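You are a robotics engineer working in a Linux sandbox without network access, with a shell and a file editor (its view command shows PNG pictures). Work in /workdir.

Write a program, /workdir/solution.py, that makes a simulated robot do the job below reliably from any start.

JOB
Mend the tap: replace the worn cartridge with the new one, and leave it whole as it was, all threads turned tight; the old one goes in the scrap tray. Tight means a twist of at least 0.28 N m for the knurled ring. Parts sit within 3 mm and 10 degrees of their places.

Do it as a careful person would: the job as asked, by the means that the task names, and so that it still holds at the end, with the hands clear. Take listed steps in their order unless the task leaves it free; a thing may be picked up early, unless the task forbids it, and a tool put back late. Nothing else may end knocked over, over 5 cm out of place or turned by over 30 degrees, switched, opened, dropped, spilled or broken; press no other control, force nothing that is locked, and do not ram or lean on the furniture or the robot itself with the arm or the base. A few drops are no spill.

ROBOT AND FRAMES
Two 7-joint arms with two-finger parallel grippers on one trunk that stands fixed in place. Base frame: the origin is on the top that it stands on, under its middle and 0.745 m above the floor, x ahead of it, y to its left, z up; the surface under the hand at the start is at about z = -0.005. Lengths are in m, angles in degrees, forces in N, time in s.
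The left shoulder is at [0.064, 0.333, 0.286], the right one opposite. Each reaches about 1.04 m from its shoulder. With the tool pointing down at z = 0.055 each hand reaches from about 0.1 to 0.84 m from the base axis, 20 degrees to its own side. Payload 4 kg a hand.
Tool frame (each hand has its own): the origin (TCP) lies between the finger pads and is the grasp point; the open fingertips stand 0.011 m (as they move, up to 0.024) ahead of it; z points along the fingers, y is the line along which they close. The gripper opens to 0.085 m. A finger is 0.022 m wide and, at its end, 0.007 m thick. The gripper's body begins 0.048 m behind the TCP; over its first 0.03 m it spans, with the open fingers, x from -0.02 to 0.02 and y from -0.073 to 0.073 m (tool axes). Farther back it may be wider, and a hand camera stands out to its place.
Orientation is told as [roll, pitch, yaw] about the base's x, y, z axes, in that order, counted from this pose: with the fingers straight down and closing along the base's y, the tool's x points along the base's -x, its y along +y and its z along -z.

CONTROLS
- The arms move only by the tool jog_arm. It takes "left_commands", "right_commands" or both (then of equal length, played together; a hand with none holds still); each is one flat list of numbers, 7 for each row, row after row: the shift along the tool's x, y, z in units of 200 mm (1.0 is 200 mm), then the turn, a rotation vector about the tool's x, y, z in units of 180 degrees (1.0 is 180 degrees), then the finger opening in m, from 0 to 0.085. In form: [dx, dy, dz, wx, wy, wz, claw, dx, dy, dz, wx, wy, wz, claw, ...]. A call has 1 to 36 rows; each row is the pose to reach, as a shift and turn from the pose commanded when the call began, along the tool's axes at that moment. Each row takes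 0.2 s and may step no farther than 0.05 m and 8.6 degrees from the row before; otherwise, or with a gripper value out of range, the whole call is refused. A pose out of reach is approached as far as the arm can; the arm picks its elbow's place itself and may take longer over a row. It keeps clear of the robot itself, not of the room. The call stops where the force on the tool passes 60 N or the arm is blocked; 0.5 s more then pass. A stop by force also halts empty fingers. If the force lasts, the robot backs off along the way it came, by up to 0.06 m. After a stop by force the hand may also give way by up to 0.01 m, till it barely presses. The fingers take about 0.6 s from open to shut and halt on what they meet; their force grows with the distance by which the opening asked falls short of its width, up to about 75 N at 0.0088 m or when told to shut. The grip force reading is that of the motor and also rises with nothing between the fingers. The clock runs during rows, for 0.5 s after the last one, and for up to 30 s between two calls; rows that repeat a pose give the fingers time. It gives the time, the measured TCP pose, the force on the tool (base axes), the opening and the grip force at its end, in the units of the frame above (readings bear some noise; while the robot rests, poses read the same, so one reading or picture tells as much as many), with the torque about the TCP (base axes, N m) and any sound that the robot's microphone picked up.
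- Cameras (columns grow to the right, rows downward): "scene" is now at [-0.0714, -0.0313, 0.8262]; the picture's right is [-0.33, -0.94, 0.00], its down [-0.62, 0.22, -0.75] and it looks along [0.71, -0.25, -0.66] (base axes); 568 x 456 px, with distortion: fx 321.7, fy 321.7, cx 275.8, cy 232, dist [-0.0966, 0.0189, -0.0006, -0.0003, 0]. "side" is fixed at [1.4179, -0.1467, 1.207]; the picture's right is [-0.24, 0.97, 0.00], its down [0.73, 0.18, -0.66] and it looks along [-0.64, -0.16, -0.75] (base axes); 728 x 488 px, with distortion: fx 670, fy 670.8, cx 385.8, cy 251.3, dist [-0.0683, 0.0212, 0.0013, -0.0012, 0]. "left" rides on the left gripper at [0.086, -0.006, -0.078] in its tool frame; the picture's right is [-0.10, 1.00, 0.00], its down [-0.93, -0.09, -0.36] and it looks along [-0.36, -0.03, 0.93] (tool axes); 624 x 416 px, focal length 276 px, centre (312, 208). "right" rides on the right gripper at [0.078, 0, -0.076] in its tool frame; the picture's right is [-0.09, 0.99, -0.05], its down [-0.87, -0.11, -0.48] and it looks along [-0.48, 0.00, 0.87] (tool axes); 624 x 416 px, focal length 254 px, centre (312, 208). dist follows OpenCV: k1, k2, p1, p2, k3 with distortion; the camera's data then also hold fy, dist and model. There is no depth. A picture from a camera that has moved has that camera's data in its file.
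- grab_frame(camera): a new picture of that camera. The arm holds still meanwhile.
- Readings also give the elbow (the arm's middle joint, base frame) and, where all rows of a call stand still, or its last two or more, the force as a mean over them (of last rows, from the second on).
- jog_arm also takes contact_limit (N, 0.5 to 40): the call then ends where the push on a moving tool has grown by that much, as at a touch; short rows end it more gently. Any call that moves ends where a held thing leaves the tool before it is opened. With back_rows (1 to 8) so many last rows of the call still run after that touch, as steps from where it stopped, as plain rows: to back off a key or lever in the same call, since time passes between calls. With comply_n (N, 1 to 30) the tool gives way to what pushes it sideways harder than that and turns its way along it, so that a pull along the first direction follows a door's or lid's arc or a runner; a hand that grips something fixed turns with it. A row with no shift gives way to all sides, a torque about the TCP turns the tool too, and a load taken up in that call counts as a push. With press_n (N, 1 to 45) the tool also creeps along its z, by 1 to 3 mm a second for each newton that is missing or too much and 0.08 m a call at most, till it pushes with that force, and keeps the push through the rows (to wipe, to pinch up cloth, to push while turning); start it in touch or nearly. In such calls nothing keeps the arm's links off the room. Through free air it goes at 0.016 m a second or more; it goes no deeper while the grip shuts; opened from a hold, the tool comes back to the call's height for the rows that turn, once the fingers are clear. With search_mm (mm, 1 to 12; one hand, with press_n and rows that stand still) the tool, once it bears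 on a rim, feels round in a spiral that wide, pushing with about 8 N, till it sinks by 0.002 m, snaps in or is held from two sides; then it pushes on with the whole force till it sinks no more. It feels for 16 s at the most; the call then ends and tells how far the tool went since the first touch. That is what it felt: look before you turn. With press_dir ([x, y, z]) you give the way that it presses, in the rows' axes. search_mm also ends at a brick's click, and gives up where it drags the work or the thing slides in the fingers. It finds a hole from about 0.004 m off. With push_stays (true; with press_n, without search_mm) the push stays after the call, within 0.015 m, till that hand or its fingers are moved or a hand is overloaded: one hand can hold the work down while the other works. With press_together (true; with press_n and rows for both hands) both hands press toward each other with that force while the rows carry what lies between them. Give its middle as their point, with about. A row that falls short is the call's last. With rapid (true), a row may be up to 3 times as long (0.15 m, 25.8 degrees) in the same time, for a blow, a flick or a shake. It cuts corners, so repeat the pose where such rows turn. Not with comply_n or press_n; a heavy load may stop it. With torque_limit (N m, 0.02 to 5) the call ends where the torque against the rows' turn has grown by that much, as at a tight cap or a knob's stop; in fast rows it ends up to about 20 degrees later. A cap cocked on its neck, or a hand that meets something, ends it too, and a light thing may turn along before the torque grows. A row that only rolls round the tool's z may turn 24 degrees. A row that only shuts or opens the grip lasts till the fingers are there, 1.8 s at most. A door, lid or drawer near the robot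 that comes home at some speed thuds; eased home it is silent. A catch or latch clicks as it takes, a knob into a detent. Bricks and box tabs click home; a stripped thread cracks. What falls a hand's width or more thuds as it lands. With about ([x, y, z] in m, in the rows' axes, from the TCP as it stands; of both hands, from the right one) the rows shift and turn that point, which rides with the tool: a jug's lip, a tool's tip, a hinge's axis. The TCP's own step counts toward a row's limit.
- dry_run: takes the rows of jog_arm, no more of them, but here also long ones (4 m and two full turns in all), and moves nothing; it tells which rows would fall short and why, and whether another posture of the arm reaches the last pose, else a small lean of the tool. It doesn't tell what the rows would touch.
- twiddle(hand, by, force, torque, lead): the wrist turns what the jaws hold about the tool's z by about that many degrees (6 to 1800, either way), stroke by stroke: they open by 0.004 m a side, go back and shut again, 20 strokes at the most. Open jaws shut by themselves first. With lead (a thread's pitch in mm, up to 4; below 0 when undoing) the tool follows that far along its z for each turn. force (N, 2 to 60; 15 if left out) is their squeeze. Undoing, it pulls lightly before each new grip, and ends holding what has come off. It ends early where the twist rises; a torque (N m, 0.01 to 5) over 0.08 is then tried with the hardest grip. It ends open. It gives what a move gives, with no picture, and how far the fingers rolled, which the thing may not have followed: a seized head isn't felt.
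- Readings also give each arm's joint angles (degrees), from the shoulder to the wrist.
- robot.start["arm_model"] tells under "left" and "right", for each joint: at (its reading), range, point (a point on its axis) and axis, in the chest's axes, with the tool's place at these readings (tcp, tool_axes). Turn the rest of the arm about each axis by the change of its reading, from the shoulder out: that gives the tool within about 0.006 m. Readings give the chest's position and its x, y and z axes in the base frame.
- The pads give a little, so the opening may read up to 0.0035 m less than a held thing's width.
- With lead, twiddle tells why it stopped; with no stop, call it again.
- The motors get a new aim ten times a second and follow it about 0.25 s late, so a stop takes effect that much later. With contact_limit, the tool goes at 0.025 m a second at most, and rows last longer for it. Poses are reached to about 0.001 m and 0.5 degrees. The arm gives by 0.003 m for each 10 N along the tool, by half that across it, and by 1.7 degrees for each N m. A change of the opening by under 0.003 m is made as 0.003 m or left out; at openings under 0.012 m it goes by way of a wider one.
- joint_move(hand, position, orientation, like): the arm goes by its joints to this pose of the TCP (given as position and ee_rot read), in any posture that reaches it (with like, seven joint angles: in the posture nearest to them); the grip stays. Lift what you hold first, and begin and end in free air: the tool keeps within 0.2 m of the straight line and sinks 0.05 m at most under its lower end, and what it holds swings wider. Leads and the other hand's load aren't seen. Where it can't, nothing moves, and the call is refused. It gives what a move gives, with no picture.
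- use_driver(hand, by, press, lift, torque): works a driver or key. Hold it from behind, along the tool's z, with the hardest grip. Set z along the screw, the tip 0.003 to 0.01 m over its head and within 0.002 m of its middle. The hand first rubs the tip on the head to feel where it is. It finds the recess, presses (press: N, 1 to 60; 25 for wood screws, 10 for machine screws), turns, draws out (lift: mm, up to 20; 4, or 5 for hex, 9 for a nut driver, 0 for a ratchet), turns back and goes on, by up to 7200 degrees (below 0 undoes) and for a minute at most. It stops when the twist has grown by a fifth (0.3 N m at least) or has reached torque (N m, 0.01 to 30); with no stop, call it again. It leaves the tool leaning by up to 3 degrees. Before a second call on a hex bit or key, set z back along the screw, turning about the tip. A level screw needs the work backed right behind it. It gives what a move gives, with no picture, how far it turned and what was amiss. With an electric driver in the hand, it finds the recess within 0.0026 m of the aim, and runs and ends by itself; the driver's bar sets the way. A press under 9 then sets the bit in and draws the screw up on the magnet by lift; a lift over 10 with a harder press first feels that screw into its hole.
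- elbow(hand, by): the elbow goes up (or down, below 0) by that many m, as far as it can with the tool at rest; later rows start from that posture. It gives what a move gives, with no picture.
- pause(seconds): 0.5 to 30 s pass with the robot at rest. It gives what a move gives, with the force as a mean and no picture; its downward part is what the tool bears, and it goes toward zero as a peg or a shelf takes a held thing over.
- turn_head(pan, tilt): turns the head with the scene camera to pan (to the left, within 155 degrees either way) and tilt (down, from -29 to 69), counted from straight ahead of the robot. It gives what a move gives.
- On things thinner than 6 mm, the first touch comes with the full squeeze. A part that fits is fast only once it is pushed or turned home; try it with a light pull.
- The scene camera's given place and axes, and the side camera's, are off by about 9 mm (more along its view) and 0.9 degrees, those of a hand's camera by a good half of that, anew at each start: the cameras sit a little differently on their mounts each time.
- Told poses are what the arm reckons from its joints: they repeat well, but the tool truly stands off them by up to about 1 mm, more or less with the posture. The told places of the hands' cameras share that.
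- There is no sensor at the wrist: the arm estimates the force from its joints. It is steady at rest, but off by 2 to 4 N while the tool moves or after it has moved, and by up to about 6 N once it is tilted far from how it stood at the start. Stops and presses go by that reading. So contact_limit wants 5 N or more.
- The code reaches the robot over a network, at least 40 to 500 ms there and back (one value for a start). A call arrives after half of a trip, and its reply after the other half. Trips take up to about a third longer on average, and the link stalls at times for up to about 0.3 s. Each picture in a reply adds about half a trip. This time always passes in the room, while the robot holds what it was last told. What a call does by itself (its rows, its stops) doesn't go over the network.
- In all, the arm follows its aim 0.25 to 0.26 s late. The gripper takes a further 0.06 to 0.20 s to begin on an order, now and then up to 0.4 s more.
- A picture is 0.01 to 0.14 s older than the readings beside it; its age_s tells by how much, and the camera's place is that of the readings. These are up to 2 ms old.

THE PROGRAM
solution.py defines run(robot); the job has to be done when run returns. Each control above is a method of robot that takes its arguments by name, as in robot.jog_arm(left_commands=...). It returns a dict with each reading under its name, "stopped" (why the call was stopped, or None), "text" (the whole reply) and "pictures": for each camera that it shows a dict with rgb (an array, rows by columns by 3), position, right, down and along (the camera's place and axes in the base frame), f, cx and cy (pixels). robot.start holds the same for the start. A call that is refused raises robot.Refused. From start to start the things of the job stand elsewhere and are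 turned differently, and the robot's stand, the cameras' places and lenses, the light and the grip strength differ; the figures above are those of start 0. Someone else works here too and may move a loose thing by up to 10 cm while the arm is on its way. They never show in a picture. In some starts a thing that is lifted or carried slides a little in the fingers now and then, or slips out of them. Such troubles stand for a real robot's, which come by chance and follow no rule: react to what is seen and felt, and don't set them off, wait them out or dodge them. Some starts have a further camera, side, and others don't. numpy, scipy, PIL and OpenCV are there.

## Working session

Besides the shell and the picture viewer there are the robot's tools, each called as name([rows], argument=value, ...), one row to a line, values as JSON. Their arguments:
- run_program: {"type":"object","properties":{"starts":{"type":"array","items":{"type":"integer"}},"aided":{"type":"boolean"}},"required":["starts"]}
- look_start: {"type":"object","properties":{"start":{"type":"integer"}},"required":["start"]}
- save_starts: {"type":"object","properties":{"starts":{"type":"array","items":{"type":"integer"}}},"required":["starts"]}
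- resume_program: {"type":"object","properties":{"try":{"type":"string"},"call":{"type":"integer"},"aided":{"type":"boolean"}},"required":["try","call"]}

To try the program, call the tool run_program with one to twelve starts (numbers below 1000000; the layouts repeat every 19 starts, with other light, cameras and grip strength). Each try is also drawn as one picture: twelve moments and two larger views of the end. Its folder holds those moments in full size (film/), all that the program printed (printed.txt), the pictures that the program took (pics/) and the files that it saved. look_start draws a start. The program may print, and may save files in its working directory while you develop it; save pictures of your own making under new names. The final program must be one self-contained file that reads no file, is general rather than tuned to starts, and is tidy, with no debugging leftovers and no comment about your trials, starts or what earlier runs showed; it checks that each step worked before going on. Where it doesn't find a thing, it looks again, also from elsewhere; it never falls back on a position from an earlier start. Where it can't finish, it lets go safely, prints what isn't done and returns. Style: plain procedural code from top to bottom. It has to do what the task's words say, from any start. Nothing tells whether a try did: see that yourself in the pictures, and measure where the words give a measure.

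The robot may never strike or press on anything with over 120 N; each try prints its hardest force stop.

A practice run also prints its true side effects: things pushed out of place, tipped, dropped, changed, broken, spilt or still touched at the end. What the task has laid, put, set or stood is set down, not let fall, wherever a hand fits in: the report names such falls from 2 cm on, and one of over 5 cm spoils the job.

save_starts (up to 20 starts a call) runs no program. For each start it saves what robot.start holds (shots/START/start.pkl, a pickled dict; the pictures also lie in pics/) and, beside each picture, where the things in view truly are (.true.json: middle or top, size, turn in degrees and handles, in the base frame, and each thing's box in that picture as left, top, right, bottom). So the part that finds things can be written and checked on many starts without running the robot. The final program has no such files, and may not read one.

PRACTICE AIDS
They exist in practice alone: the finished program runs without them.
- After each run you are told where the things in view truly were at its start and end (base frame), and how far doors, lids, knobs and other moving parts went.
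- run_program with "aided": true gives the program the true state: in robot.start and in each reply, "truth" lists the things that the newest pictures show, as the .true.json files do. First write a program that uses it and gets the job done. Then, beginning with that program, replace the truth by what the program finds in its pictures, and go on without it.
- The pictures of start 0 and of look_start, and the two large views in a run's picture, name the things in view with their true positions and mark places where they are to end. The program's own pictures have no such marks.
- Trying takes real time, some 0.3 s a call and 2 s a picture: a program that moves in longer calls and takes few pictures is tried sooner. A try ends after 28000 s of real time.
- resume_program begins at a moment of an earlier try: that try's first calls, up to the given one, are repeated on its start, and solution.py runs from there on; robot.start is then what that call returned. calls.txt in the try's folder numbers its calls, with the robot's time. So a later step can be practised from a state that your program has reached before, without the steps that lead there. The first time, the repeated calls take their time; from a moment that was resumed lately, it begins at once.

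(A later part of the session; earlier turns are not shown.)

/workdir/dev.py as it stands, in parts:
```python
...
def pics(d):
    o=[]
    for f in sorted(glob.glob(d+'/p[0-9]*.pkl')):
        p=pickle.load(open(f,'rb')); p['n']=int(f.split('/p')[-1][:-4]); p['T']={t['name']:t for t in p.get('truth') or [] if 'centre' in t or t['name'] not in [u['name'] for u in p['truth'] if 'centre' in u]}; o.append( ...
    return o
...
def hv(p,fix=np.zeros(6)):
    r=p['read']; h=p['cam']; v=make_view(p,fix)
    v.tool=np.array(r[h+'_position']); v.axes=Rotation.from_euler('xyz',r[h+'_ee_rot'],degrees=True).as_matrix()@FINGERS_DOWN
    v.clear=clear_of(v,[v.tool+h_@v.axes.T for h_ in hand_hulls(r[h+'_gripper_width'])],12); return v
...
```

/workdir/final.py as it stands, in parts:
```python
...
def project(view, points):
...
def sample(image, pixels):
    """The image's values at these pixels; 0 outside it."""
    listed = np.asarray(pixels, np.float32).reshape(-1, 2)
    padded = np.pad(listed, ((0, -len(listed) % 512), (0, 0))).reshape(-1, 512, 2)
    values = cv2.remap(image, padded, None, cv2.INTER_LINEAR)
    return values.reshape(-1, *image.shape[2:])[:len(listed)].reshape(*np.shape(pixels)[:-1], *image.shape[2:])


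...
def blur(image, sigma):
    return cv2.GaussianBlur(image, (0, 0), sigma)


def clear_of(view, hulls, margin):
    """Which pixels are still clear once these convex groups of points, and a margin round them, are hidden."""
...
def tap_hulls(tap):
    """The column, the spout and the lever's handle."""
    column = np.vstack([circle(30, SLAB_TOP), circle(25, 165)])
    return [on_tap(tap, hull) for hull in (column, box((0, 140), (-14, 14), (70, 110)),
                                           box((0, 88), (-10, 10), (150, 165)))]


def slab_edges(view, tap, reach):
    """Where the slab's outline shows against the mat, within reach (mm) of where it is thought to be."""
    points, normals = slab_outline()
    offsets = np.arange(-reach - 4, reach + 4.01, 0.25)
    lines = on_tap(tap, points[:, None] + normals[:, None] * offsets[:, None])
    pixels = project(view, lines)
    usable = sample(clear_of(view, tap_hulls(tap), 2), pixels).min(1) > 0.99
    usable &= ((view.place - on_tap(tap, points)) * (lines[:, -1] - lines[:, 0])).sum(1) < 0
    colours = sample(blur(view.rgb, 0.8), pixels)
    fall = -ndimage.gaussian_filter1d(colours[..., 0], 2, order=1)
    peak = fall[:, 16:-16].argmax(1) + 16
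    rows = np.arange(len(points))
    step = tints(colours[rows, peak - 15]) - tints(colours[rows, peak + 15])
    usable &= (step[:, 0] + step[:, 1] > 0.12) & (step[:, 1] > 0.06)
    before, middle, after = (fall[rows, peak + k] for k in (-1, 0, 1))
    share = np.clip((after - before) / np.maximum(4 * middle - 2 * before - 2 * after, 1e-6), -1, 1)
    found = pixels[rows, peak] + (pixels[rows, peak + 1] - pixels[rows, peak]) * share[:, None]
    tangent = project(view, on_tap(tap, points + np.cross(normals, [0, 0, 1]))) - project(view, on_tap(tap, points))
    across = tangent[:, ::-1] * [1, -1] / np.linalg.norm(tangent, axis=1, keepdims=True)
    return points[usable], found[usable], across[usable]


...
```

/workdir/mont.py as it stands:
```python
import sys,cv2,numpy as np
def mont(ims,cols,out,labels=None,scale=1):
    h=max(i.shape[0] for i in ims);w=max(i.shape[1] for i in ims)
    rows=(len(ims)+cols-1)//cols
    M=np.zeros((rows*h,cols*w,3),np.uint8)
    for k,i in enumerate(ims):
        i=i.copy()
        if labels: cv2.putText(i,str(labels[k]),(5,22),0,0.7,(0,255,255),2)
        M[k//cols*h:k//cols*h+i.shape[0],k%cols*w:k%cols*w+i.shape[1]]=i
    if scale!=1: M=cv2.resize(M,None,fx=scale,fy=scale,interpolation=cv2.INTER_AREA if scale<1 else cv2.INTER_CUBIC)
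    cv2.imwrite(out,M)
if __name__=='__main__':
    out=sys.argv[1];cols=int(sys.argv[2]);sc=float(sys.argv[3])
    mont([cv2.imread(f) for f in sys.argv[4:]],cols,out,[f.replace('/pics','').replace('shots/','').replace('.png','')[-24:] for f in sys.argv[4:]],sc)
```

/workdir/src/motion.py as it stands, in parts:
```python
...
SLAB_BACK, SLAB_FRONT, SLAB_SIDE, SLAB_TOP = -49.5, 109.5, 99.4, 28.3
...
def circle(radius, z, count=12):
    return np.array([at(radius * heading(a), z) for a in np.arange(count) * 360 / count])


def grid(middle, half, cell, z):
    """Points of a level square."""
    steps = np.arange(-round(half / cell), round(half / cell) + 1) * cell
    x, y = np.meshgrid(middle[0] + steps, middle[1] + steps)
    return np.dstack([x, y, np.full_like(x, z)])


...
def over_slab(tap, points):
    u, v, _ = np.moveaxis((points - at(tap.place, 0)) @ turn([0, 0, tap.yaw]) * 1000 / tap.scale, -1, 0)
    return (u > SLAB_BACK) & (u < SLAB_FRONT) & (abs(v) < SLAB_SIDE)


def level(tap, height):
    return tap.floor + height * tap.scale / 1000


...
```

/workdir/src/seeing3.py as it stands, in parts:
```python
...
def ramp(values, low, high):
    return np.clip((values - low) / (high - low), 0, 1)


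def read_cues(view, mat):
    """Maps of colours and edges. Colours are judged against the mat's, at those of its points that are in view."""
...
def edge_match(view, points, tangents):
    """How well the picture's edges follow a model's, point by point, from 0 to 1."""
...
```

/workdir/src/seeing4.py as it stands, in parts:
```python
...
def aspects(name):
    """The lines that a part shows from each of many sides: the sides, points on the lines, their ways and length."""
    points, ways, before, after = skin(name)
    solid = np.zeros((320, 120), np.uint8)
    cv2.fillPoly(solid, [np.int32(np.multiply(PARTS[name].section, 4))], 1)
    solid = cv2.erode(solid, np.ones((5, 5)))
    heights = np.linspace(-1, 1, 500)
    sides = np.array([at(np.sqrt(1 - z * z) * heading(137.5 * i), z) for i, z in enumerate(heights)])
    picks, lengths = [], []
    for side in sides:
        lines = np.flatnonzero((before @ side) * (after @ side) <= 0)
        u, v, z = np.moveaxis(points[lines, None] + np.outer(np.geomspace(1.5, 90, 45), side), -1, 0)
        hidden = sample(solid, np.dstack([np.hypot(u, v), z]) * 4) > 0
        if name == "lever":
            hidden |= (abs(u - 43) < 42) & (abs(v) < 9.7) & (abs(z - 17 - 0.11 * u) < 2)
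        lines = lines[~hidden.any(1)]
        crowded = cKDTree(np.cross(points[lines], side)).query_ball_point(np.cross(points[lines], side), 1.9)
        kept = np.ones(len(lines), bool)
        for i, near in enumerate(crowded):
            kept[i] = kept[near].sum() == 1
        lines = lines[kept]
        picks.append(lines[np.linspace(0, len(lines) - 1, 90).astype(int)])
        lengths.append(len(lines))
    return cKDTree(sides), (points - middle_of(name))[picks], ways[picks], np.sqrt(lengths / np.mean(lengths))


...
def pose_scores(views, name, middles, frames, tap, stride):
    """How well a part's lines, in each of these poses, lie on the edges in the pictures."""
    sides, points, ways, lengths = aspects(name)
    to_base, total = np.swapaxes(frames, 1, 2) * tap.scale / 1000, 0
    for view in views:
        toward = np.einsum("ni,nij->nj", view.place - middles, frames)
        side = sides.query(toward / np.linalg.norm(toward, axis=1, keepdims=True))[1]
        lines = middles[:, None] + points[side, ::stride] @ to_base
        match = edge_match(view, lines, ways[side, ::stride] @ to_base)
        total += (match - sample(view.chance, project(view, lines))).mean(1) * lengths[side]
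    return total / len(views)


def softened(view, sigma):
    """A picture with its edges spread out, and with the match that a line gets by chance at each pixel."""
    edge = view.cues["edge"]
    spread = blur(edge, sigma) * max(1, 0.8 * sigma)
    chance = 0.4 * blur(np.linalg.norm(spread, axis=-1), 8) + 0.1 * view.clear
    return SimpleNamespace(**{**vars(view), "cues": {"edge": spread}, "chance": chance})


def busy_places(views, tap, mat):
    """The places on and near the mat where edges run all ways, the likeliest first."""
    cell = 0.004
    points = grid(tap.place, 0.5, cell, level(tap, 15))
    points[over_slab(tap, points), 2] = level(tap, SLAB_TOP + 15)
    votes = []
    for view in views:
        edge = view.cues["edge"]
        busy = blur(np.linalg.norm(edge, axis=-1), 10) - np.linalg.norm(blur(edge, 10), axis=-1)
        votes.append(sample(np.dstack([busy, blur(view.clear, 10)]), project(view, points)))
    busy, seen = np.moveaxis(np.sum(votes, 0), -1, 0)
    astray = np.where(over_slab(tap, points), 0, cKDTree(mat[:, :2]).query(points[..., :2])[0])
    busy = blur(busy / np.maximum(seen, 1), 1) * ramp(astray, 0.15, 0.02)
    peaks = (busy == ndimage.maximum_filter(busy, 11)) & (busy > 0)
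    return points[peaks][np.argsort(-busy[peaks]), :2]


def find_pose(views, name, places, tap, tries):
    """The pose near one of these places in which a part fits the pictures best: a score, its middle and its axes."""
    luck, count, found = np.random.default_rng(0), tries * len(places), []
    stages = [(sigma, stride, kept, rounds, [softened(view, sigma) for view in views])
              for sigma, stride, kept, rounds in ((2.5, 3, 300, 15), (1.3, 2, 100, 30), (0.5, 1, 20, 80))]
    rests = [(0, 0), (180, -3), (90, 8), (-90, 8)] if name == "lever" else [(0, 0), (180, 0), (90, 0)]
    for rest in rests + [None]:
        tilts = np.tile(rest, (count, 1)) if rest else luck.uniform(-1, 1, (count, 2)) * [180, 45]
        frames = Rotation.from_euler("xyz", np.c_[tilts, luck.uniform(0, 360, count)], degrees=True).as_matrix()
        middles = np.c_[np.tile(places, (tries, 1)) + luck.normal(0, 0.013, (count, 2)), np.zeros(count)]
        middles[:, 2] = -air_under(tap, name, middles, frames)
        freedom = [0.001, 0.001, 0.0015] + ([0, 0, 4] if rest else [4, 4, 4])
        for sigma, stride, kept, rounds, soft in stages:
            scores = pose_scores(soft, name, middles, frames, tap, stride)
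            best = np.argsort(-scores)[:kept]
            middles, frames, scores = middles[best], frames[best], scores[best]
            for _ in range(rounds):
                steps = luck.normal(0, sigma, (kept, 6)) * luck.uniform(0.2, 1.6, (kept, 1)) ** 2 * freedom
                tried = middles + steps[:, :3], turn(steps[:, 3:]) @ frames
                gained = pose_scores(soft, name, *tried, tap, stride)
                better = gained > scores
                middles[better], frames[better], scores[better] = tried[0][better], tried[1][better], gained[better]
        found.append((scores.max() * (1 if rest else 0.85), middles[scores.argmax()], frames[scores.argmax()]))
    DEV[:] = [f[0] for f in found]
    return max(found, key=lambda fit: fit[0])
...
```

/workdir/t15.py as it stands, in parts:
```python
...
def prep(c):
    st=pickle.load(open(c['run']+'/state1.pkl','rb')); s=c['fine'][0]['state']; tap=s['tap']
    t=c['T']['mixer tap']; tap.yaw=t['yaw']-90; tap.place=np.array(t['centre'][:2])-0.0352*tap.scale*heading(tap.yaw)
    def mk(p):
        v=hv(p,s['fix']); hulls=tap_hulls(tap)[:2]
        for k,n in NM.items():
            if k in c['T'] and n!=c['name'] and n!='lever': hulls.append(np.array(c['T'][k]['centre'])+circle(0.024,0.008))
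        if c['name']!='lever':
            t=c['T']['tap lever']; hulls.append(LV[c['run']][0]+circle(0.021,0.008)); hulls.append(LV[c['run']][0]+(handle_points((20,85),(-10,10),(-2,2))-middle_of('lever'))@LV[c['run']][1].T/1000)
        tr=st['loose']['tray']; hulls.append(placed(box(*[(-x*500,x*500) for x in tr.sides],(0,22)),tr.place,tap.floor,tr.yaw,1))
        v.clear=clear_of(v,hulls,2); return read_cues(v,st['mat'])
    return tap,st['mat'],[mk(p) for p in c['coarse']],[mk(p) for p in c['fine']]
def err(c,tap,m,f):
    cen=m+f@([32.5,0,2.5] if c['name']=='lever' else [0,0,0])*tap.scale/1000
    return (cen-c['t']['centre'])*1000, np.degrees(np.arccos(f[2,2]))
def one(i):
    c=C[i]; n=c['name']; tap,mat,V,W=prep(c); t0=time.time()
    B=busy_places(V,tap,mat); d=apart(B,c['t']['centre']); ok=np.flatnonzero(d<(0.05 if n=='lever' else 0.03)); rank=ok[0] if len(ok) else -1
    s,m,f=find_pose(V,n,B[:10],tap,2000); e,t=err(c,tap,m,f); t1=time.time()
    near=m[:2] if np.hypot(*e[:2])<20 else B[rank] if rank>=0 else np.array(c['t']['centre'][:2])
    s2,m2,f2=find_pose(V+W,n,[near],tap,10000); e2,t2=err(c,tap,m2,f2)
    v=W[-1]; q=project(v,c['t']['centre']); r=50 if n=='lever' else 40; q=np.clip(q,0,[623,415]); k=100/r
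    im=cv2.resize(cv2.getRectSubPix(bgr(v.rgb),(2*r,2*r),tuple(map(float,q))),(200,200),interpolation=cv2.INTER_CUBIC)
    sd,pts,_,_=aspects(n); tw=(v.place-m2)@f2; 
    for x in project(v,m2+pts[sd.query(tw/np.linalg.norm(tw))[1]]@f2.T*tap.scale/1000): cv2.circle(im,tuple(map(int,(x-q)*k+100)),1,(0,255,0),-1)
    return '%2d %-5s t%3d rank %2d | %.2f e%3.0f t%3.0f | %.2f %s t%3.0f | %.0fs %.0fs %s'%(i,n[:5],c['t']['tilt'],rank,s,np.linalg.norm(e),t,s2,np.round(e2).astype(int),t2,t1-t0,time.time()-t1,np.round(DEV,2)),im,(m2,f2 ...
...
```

View /workdir/tmp/m.png

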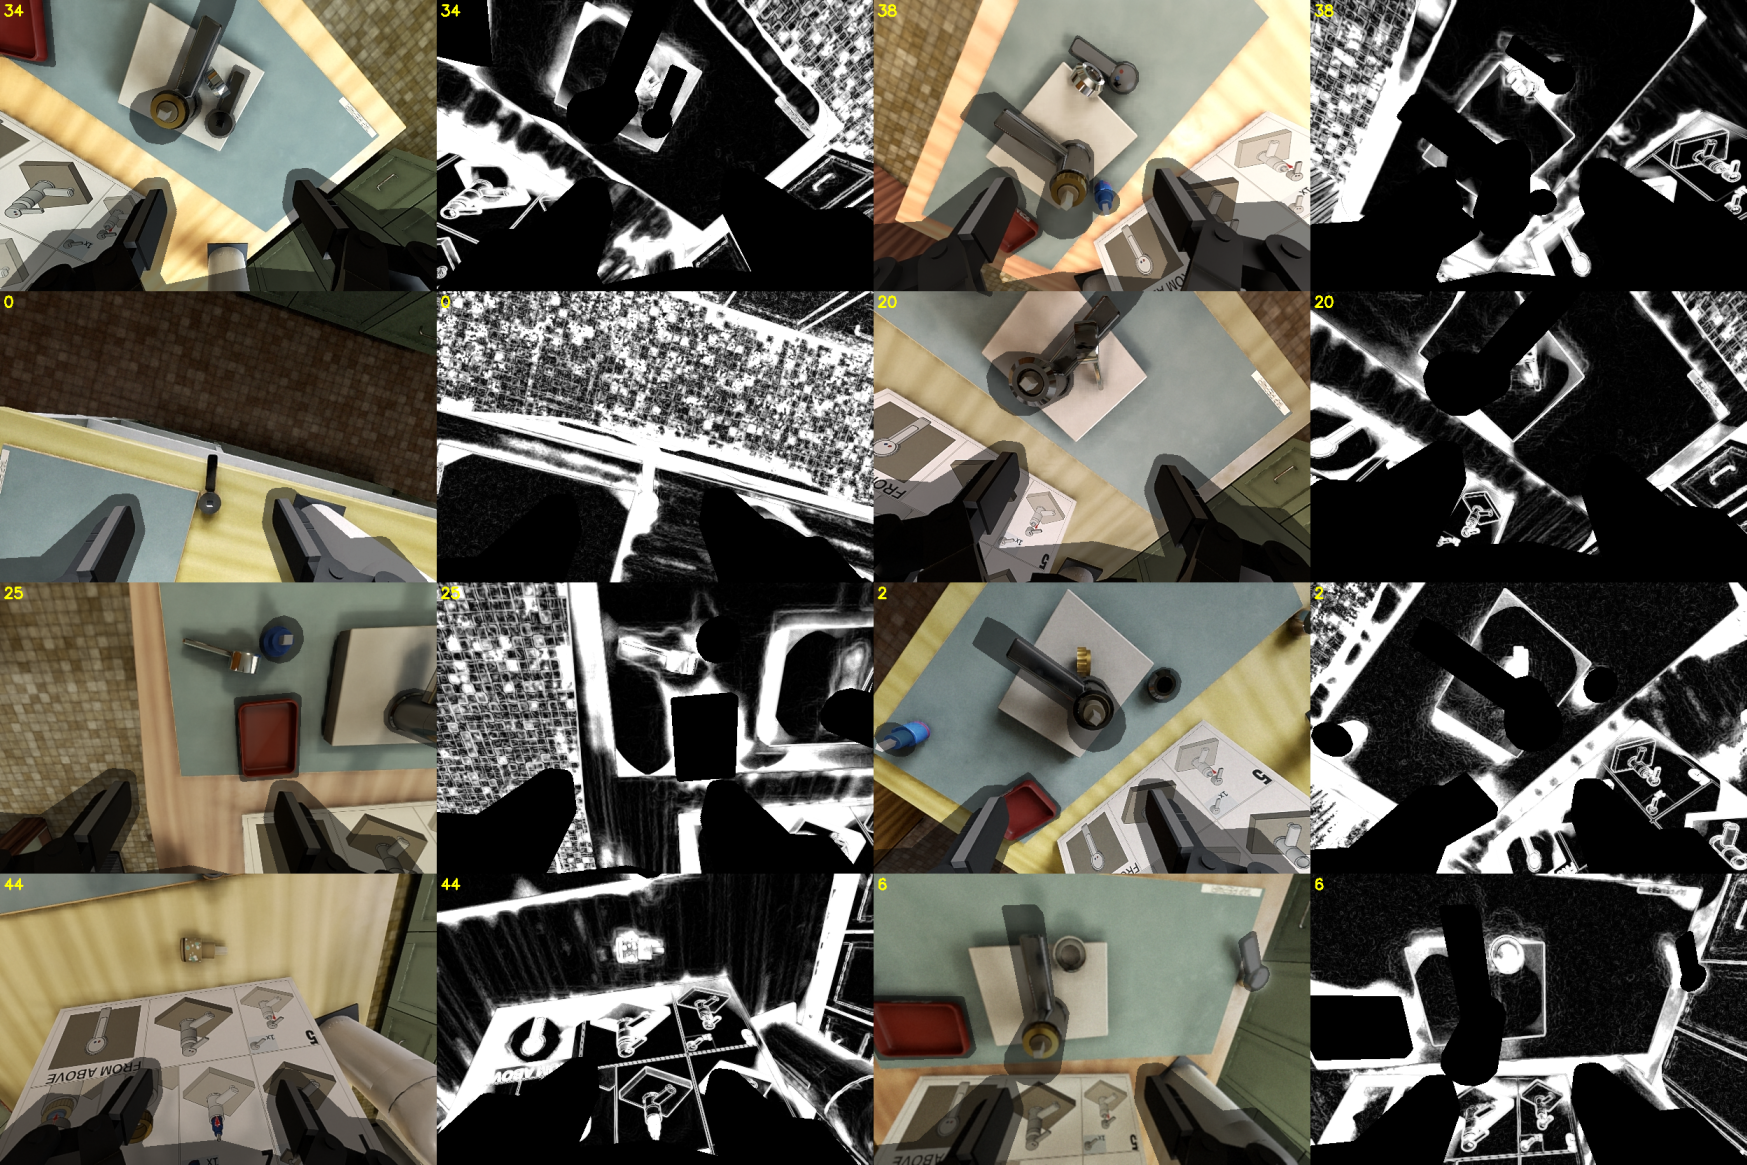

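```bash
cd /workdir && python3 - <<'E'
s=open('src/seeing4.py').read()
a=s.index("        match = edge_match(view, lines"); b=s.index("    return total / len(views)")
s=s[:a]+'''        pixels = project(view, lines)
        way = (project(view, lines + ways[side, ::stride] @ to_base) - pixels) @ [1, 1j]
        way = (way / np.maximum(abs(way), 1e-9)) ** 2
        cosine, sine, chance = np.moveaxis(sample(view.edges, pixels), -1, 0)
        match = np.maximum(-cosine * way.real - sine * way.imag, 0) - chance
        lopsided = abs(((match - match.mean(1, keepdims=True)) * way).mean(1))
        total += (match.mean(1) - K[0] * lopsided) * lengths[side] ** K[1]
'''+s[b:]
s=s.replace("np.sqrt(lengths / np.mean(lengths))","lengths / np.mean(lengths)")
s=s.replace('''    chance = 0.4 * blur(np.linalg.norm(spread, axis=-1), 8) + 0.1 * view.clear
    return SimpleNamespace(**{**vars(view), "cues": {"edge": spread}, "chance": chance})''','''    chance = (0.4 * blur(np.linalg.norm(spread, axis=-1), K[2]) + 0.1) * view.clear
    return SimpleNamespace(**vars(view), edges=np.dstack([spread, chance]))''')
a=s.index("def busy_places"); b=s.index("def find_pose")
s=s[:a]+'''def bustle(views, points):
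    """How much the pictures show edges that run all ways around these points."""
    votes = 0
    for view in views:
        edge = view.cues["edge"]
        busy = blur(np.linalg.norm(edge, axis=-1), 10) - np.linalg.norm(blur(edge, 10), axis=-1)
        votes += sample(np.dstack([busy, blur(view.clear, 10)]), project(view, points))
    return blur(votes[..., 0] / np.maximum(votes[..., 1], 1), 1)


def changed_places(views, earlier, tap, mat):
    """The places on and near the mat where something has turned up since the earlier pictures, likeliest first."""
    points = grid(tap.place, 0.55, 0.004, level(tap, 15))
    points[over_slab(tap, points), 2] = level(tap, SLAB_TOP + 15)
    astray = np.where(over_slab(tap, points), 0, cKDTree(mat[:, :2]).query(points[..., :2])[0])
    news = (bustle(views, points) - 1.2 * bustle(earlier, points)) * ramp(astray, 0.25, 0.02)
    peaks = (news == ndimage.maximum_filter(news, 11)) & (news > 0)
    return points[peaks][np.argsort(-news[peaks]), :2]


'''+s[b:]
s+="K=eval(os.environ.get('K','[1,0.25,20]'))\n"
open('src/seeing4.py','w').write(s)
s=open('t15.py').read()
s=s.replace("    return tap,st['mat'],","    c['early']=[read_cues(hv(p,s['fix']),st['mat']) for p in pics(c['run'])[:3]]\n    for v in c['early']: v.clear=clear_of(v,tap_hulls(st['tap']),2); read_cues(v,st['mat'])\n    return tap,st['mat'],")
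s=s.replace("busy_places(V,tap,mat)","changed_places(V,c['early'],tap,mat)").replace("B[:10],tap,2000","B[:4],tap,5000").replace("np.arccos(f[2,2])","np.arccos(np.clip(f[2,2],-1,1))").replace("tap,10000","tap,15000")
open('t15.py','w').write(s)
E
export OMP_NUM_THREADS=1 OPENBLAS_NUM_THREADS=1; time python3 t15.py
```

```text
 1 dome  t  0 rank  0 | 0.28 e  1 t  0 | 0.29 [1 0 0] t  0 | 2s 4s [0.29 0.24 0.13 0.25]
 6 dome  t180 rank  0 | 0.26 e 82 t 90 | 0.28 [-1  0 -1] t180 | 2s 4s [0.25 0.28 0.12 0.26]
11 dome  t180 rank  0 | 0.20 e  6 t166 | 0.23 [ 0  0 -3] t175 | 2s 4s [0.2  0.23 0.1  0.23]
16 dome  t180 rank  0 | 0.38 e  1 t180 | 0.44 [0 1 0] t180 | 2s 4s [0.37 0.44 0.11 0.39]
21 dome  t  0 rank  0 | 0.41 e  2 t  0 | 0.40 [ 1  1 -1] t  0 | 2s 4s [0.4  0.25 0.14 0.34]
28 dome  t180 rank  0 | 0.45 e  1 t180 | 0.39 [1 0 0] t180 | 2s 4s [0.35 0.39 0.15 0.37]
31 dome  t180 rank  0 | 0.42 e  2 t180 | 0.37 [ 0  0 -1] t180 | 2s 4s [0.33 0.37 0.18 0.34]
34 dome  t 90 rank  0 | 0.17 e 11 t 90 | 0.19 [ 54 -33 -16] t 90 | 2s 4s [0.03 0.04 0.19 0.13]
38 dome  t 61 rank  0 | 0.17 e 36 t 90 | 0.14 [-1  3 -2] t 68 | 2s 4s [0.05 0.03 0.1  0.14]
42 dome  t 36 rank  0 | 0.20 e  9 t 75 | 0.20 [-1  1  1] t 37 | 2s 4s [0.13 0.11 0.14 0.2 ]
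46 dome  t180 rank  0 | 0.23 e  2 t180 | 0.28 [ 0  2 -1] t180 | 2s 4s [0.25 0.28 0.15 0.26]
 0 lever t178 rank -1 | 0.17 e 40 t122 | 0.24 [1 0 1] t177 | 3s 3s [0.12 0.24 0.1  0.1  0.19]
 5 lever t  0 rank  0 | 0.19 e  8 t  0 | 0.24 [-1  0  0] t  0 | 3s 4s [0.24 0.14 0.12 0.15 0.15]
10 lever t  0 rank  0 | 0.28 e 73 t 90 | 0.33 [ 0  0 -2] t  0 | 3s 4s [0.33 0.15 0.14 0.12 0.27]
15 lever t177 rank  0 | 0.35 e  3 t177 | 0.46 [ 0  1 -1] t177 | 3s 5s [0.3  0.46 0.2  0.25 0.39]
20 lever t 88 rank  0 | 0.13 e463 t160 | 0.08 [ -2   2 -15] t 87 | 3s 5s [0.01 0.01 0.04 0.06 0.08]
25 lever t 90 rank  0 | 0.21 e 16 t 90 | 0.22 [-2  0 -2] t 90 | 3s 4s [0.05 0.09 0.22 0.16 0.19]
27 lever t177 rank  0 | 0.33 e  1 t177 | 0.35 [ 1 -1 -1] t177 | 3s 4s [0.18 0.35 0.18 0.13 0.31]
30 lever t177 rank  0 | 0.18 e  3 t177 | 0.32 [-1  0  0] t177 | 3s 4s [0.21 0.32 0.19 0.19 0.26]
33 lever t177 rank  0 | 0.41 e  1 t177 | 0.42 [ 0  0 -1] t177 | 3s 4s [0.23 0.42 0.23 0.21 0.35]
37 lever t  0 rank  0 | 0.38 e  3 t  0 | 0.37 [ 0  0 -2] t  0 | 3s 4s [0.37 0.13 0.15 0.16 0.31]
41 lever t177 rank  0 | 0.32 e  4 t177 | 0.37 [ 0  2 -1] t177 | 3s 5s [0.23 0.37 0.15 0.2  0.27]
45 lever t177 rank  0 | 0.32 e  1 t177 | 0.43 [ 0  1 -1] t177 | 3s 4s [0.24 0.43 0.21 0.17 0.36]
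 4 new c t 90 rank  3 | 0.26 e  1 t 90 | 0.26 [1 0 0] t 90 | 2s 4s [0.06 0.06 0.26 0.24]
 9 new c t 90 rank -1 | 0.21 e339 t 90 | 0.14 [-17 -22   6] t 92 | 2s 4s [-0.02 -0.01  0.12  0.14]
14 new c t  0 rank 13 | 0.26 e212 t 90 | 0.38 [-1 -1 -1] t  0 | 2s 4s [0.38 0.19 0.14 0.31]
19 new c t  0 rank  3 | 0.32 e  4 t  0 | 0.37 [-1  2  0] t  0 | 2s 3s [0.37 0.21 0.11 0.31]
24 new c t  0 rank  0 | 0.41 e  2 t  0 | 0.40 [ 1  1 -1] t  0 | 2s 3s [0.4  0.16 0.12 0.34]
32 new c t 90 rank  0 | 0.17 e510 t  0 | 0.23 [ 0 -1  0] t 90 | 2s 4s [0.05 0.07 0.23 0.22]
36 new c t 90 rank  1 | 0.28 e255 t 90 | 0.23 [26  0 -5] t 90 | 2s 3s [0.06 0.09 0.23 0.22]
40 new c t 90 rank -1 | 0.23 e 22 t129 | 0.20 [ 7 28 -8] t 90 | 2s 3s [-0.01 -0.    0.2   0.2 ]
49 new c t 90 rank  1 | 0.42 e  1 t 94 | 0.43 [-1  0  2] t 90 | 2s 3s [0.08 0.17 0.43 0.41]
 2 ring  t 90 rank  0 | 0.20 e128 t121 | 0.18 [ 8 -6  8] t 90 | 2s 3s [0.06 0.07 0.18 0.16]
 7 ring  t180 rank  0 | 0.44 e  2 t180 | 0.49 [-1  0  0] t180 | 2s 3s [0.42 0.49 0.18 0.45]
12 ring  t  0 rank  0 | 0.44 e  1 t  0 | 0.47 [0 0 0] t  0 | 2s 3s [0.47 0.37 0.15 0.44]
17 ring  t 90 rank  0 | 0.17 e 12 t 90 | 0.22 [-1  1  1] t 90 | 2s 4s [0.04 0.05 0.22 0.19]
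22 ring  t180 rank  0 | 0.53 e  2 t180 | 0.53 [0 1 0] t180 | 2s 3s [0.44 0.53 0.21 0.47]
35 ring  t  0 rank  0 | 0.64 e  3 t  0 | 0.64 [ 0  0 -2] t  0 | 2s 3s [0.64 0.59 0.22 0.59]
39 ring  t  0 rank  0 | 0.67 e  1 t  0 | 0.65 [1 0 0] t  0 | 2s 3s [0.65 0.5  0.22 0.59]
43 ring  t  0 rank  0 | 0.62 e  2 t  0 | 0.61 [-1  1 -2] t  0 | 2s 4s [0.61 0.5  0.21 0.55]
47 ring  t 64 rank  0 | 0.23 e 32 t 81 | 0.24 [ 17  25 -19] t 90 | 2s 4s [0.1  0.11 0.24 0.23]
18 worn  t  0 rank  0 | 0.25 e  3 t  0 | 0.26 [ 0 -1  3] t  0 | 2s 3s [0.26 0.18 0.14 0.21]
23 worn  t 90 rank  0 | 0.20 e 11 t 90 | 0.20 [-1  0 -3] t 90 | 2s 4s [0.02 0.03 0.2  0.2 ]
44 worn  t 90 rank -1 | 0.20 e 29 t 58 | 0.20 [ 2 -1 -3] t 93 | 2s 4s [0.06 0.02 0.16 0.2 ]
48 worn  t 90 rank  0 | 0.21 e 18 t 83 | 0.20 [-20  -4   0] t 85 | 2s 3s [0.09 0.08 0.17 0.2 ]
real	2m28.763s
user	4m38.687s
sys	0m7.910s
```

```bash
cd /workdir && export OMP_NUM_THREADS=1 OPENBLAS_NUM_THREADS=1; python3 t15.py 34 20 9 36 40 2 47 48 38 > /dev/null; cp tmp/m.png tmp/a.png; cat > t17.py <<'E'
from dev import *
ims=[]
for n in('lever','dome','ring','new cartridge'):
    sd,pts,ways,L=aspects(n); row=[]
    for el in (5,20,45,70,90,110,135,160,175):
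        d=np.array([0.2*np.sin(np.radians(el)),np.sin(np.radians(el)),np.cos(np.radians(el))]); k=sd.query(d/np.linalg.norm(d))[1]; d=sd.data[k]
        a=np.cross([0,0,1],d); a/=np.linalg.norm(a); b=np.cross(d,a); im=np.zeros((200,200,3),np.uint8); sc={'lever':1.6,'new cartridge':2.4}.get(n,3.5)
        q=np.c_[pts[k]@a,-pts[k]@b]; q-=(q.max(0)+q.min(0))/2
        for x in q: cv2.circle(im,tuple(map(int,x*sc+100)),1,(0,255,0),-1)
        row.append(im)
    ims.append(np.hstack(row))
cv2.imwrite('tmp/m.png',np.vstack([cv2.imread('tmp/a.png')]+ims))
E
python3 t17.py
```

```text
(no output)
```

View /workdir/tmp/m.png

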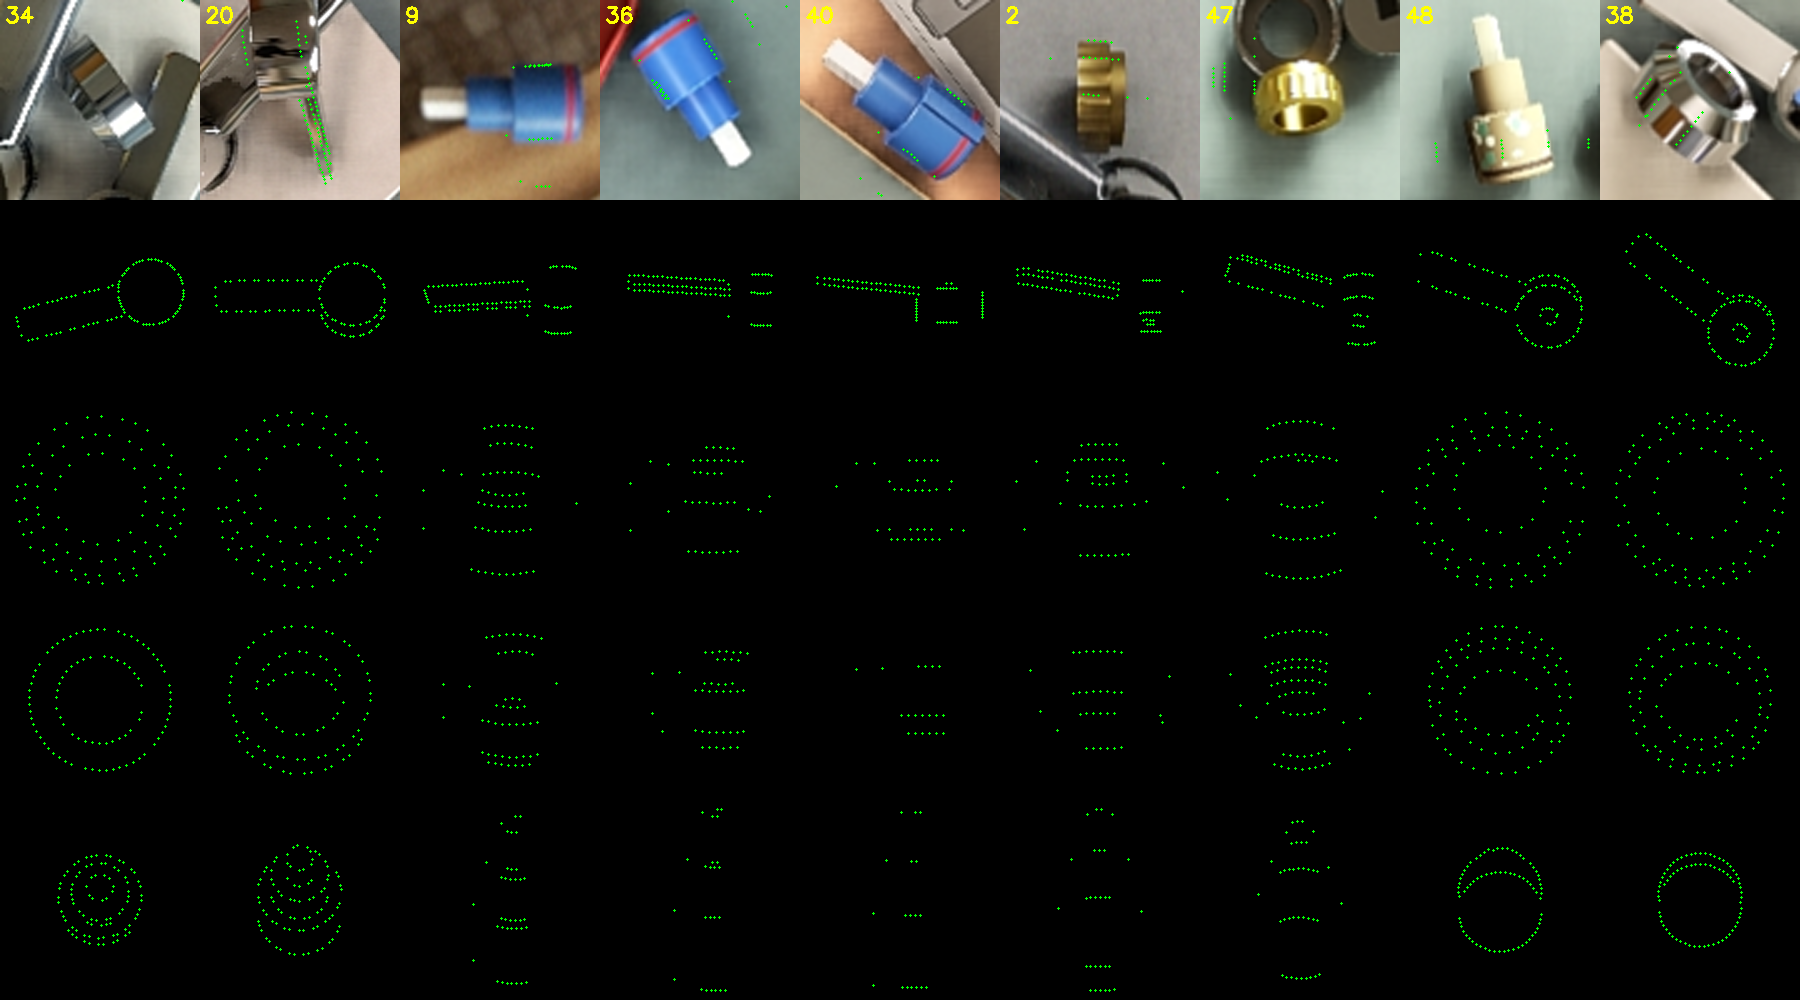

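```bash
cd /workdir && python3 - <<'E'
s=open('src/seeing4.py').read()
s=s.replace("kept = np.ones(len(lines), bool)","kept = np.zeros(len(lines), bool)").replace("kept[i] = kept[near].sum() == 1","kept[i] = not kept[near].any()").replace("side), 1.9)","side), 1.7)")
open('src/seeing4.py','w').write(s)
E
export OMP_NUM_THREADS=1 OPENBLAS_NUM_THREADS=1; time python3 t15.py
```

```text
 1 dome  t  0 rank  0 | 0.23 e  3 t  0 | 0.24 [1 0 0] t  0 | 2s 3s [0.24 0.13 0.06 0.2 ]
 6 dome  t180 rank  0 | 0.17 e  2 t180 | 0.26 [-1  0  1] t180 | 2s 4s [0.21 0.26 0.05 0.22]
11 dome  t180 rank  0 | 0.17 e  1 t180 | 0.24 [ 0  0 -2] t180 | 2s 4s [0.19 0.24 0.04 0.2 ]
16 dome  t180 rank  0 | 0.33 e  1 t180 | 0.40 [0 1 1] t180 | 2s 4s [0.3  0.4  0.07 0.34]
21 dome  t  0 rank  0 | 0.37 e  2 t  0 | 0.31 [ 1  1 -2] t  0 | 2s 3s [0.31 0.19 0.07 0.27]
28 dome  t180 rank  0 | 0.39 e  1 t180 | 0.38 [0 0 0] t180 | 2s 3s [0.3  0.38 0.08 0.32]
31 dome  t180 rank  0 | 0.31 e  1 t180 | 0.33 [0 0 0] t180 | 2s 3s [0.26 0.33 0.08 0.28]
34 dome  t 90 rank  0 | 0.07 e 15 t 90 | 0.06 [ -7   9 -16] t 90 | 2s 3s [0.04 0.04 0.06 0.05]
38 dome  t 61 rank  0 | 0.12 e  1 t 57 | 0.04 [5 7 5] t 23 | 2s 4s [0.03 0.02 0.03 0.04]
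42 dome  t 36 rank  0 | 0.18 e  2 t 38 | 0.19 [ 0  1 -1] t 36 | 2s 4s [0.09 0.1  0.06 0.19]
46 dome  t180 rank  0 | 0.22 e  2 t180 | 0.28 [-1  2  1] t180 | 2s 4s [0.23 0.28 0.08 0.24]
 0 lever t178 rank -1 | 0.17 e  2 t177 | 0.25 [1 0 0] t177 | 3s 3s [0.15 0.25 0.07 0.06 0.21]
 5 lever t  0 rank  0 | 0.18 e  8 t  0 | 0.22 [-1  0  0] t  0 | 3s 4s [0.22 0.13 0.06 0.06 0.18]
10 lever t  0 rank  0 | 0.22 e 75 t 90 | 0.27 [ 0  0 -1] t  0 | 3s 4s [0.27 0.13 0.12 0.05 0.24]
15 lever t177 rank  0 | 0.28 e  3 t177 | 0.41 [ 0  1 -1] t177 | 3s 4s [0.28 0.41 0.1  0.13 0.34]
20 lever t 88 rank  0 | 0.10 e463 t137 | 0.05 [ 35 -24 -33] t 90 | 3s 4s [0.   0.01 0.05 0.05 0.04]
25 lever t 90 rank  0 | 0.12 e 10 t108 | 0.16 [-1  1 -3] t 90 | 3s 5s [0.04 0.07 0.16 0.06 0.14]
27 lever t177 rank  0 | 0.31 e  1 t177 | 0.33 [ 1 -1 -1] t177 | 3s 5s [0.17 0.33 0.07 0.07 0.26]
30 lever t177 rank  0 | 0.18 e  7 t177 | 0.32 [-1  0  0] t177 | 3s 5s [0.2  0.32 0.06 0.1  0.28]
33 lever t177 rank  0 | 0.40 e  1 t177 | 0.41 [ 0  0 -1] t177 | 3s 5s [0.23 0.41 0.11 0.08 0.34]
37 lever t  0 rank  0 | 0.26 e  1 t  0 | 0.28 [ 0  0 -2] t  0 | 3s 5s [0.28 0.16 0.06 0.07 0.25]
41 lever t177 rank  0 | 0.36 e  4 t177 | 0.36 [ 0  1 -1] t177 | 3s 5s [0.22 0.36 0.09 0.11 0.31]
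45 lever t177 rank  0 | 0.31 e  2 t177 | 0.39 [ 0  1 -1] t177 | 3s 4s [0.26 0.39 0.13 0.09 0.33]
 4 new c t 90 rank  3 | 0.27 e  2 t 90 | 0.31 [ 0 -1  1] t 90 | 2s 3s [0.04 0.05 0.31 0.28]
 9 new c t 90 rank -1 | 0.03 e678 t164 | 0.13 [-2 -1  0] t 90 | 2s 3s [-0.03  0.03  0.13  0.12]
14 new c t  0 rank 13 | 0.08 e218 t 90 | 0.26 [-1 -1  0] t  0 | 2s 4s [0.26 0.21 0.01 0.22]
19 new c t  0 rank  4 | 0.10 e122 t 34 | 0.27 [-1  2  1] t  0 | 2s 4s [0.27 0.22 0.02 0.23]
24 new c t  0 rank  0 | 0.30 e  2 t  0 | 0.29 [1 2 0] t  0 | 2s 4s [0.29 0.22 0.05 0.25]
32 new c t 90 rank  0 | 0.11 e  2 t 90 | 0.27 [-1  0  0] t 90 | 2s 3s [0.04 0.07 0.27 0.24]
36 new c t 90 rank  1 | 0.20 e  3 t 90 | 0.25 [ 1 -2  0] t 90 | 2s 3s [0.04 0.07 0.25 0.23]
40 new c t 90 rank -1 | 0.08 e250 t 90 | 0.15 [ 1  0 -3] t 90 | 2s 4s [-0.02 -0.04  0.15  0.13]
49 new c t 90 rank  1 | 0.43 e  3 t 90 | 0.42 [-1  1  1] t 90 | 2s 4s [0.09 0.16 0.42 0.37]
 2 ring  t 90 rank  0 | 0.12 e122 t123 | 0.17 [0 0 1] t 90 | 2s 4s [0.06 0.06 0.17 0.07]
 7 ring  t180 rank  0 | 0.39 e  2 t180 | 0.47 [ 0  0 -1] t180 | 2s 4s [0.4  0.47 0.07 0.4 ]
12 ring  t  0 rank  0 | 0.34 e  1 t  0 | 0.43 [0 0 0] t  0 | 2s 4s [0.43 0.35 0.06 0.36]
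17 ring  t 90 rank  0 | 0.19 e  2 t 90 | 0.23 [1 1 0] t 90 | 2s 4s [0.05 0.05 0.23 0.21]
22 ring  t180 rank  0 | 0.45 e  2 t180 | 0.50 [ 0  1 -1] t180 | 2s 4s [0.41 0.5  0.07 0.42]
35 ring  t  0 rank  0 | 0.50 e  2 t180 | 0.56 [0 0 0] t  0 | 2s 4s [0.56 0.52 0.1  0.47]
39 ring  t  0 rank  0 | 0.50 e  1 t  0 | 0.55 [1 0 0] t  0 | 2s 4s [0.55 0.46 0.1  0.47]
43 ring  t  0 rank  0 | 0.48 e  2 t  0 | 0.53 [-1  1 -1] t  0 | 2s 4s [0.53 0.44 0.09 0.44]
47 ring  t 64 rank  0 | 0.14 e  2 t 66 | 0.16 [0 2 0] t 64 | 2s 4s [0.06 0.08 0.08 0.16]
18 worn  t  0 rank  0 | 0.18 e  3 t  0 | 0.18 [ 0 -1  1] t  0 | 2s 4s [0.18 0.15 0.06 0.15]
23 worn  t 90 rank  0 | 0.08 e199 t140 | 0.14 [ 1  0 -2] t 92 | 2s 4s [ 0.01 -0.01  0.14  0.14]
44 worn  t 90 rank -1 | 0.11 e 13 t 90 | 0.10 [ 1  0 -1] t 94 | 2s 4s [0.04 0.02 0.09 0.1 ]
48 worn  t 90 rank  0 | 0.06 e 64 t 90 | 0.18 [ 0 -2 -2] t 90 | 2s 4s [0.04 0.05 0.18 0.15]
real	2m32.668s
user	4m46.107s
sys	0m8.924s
```

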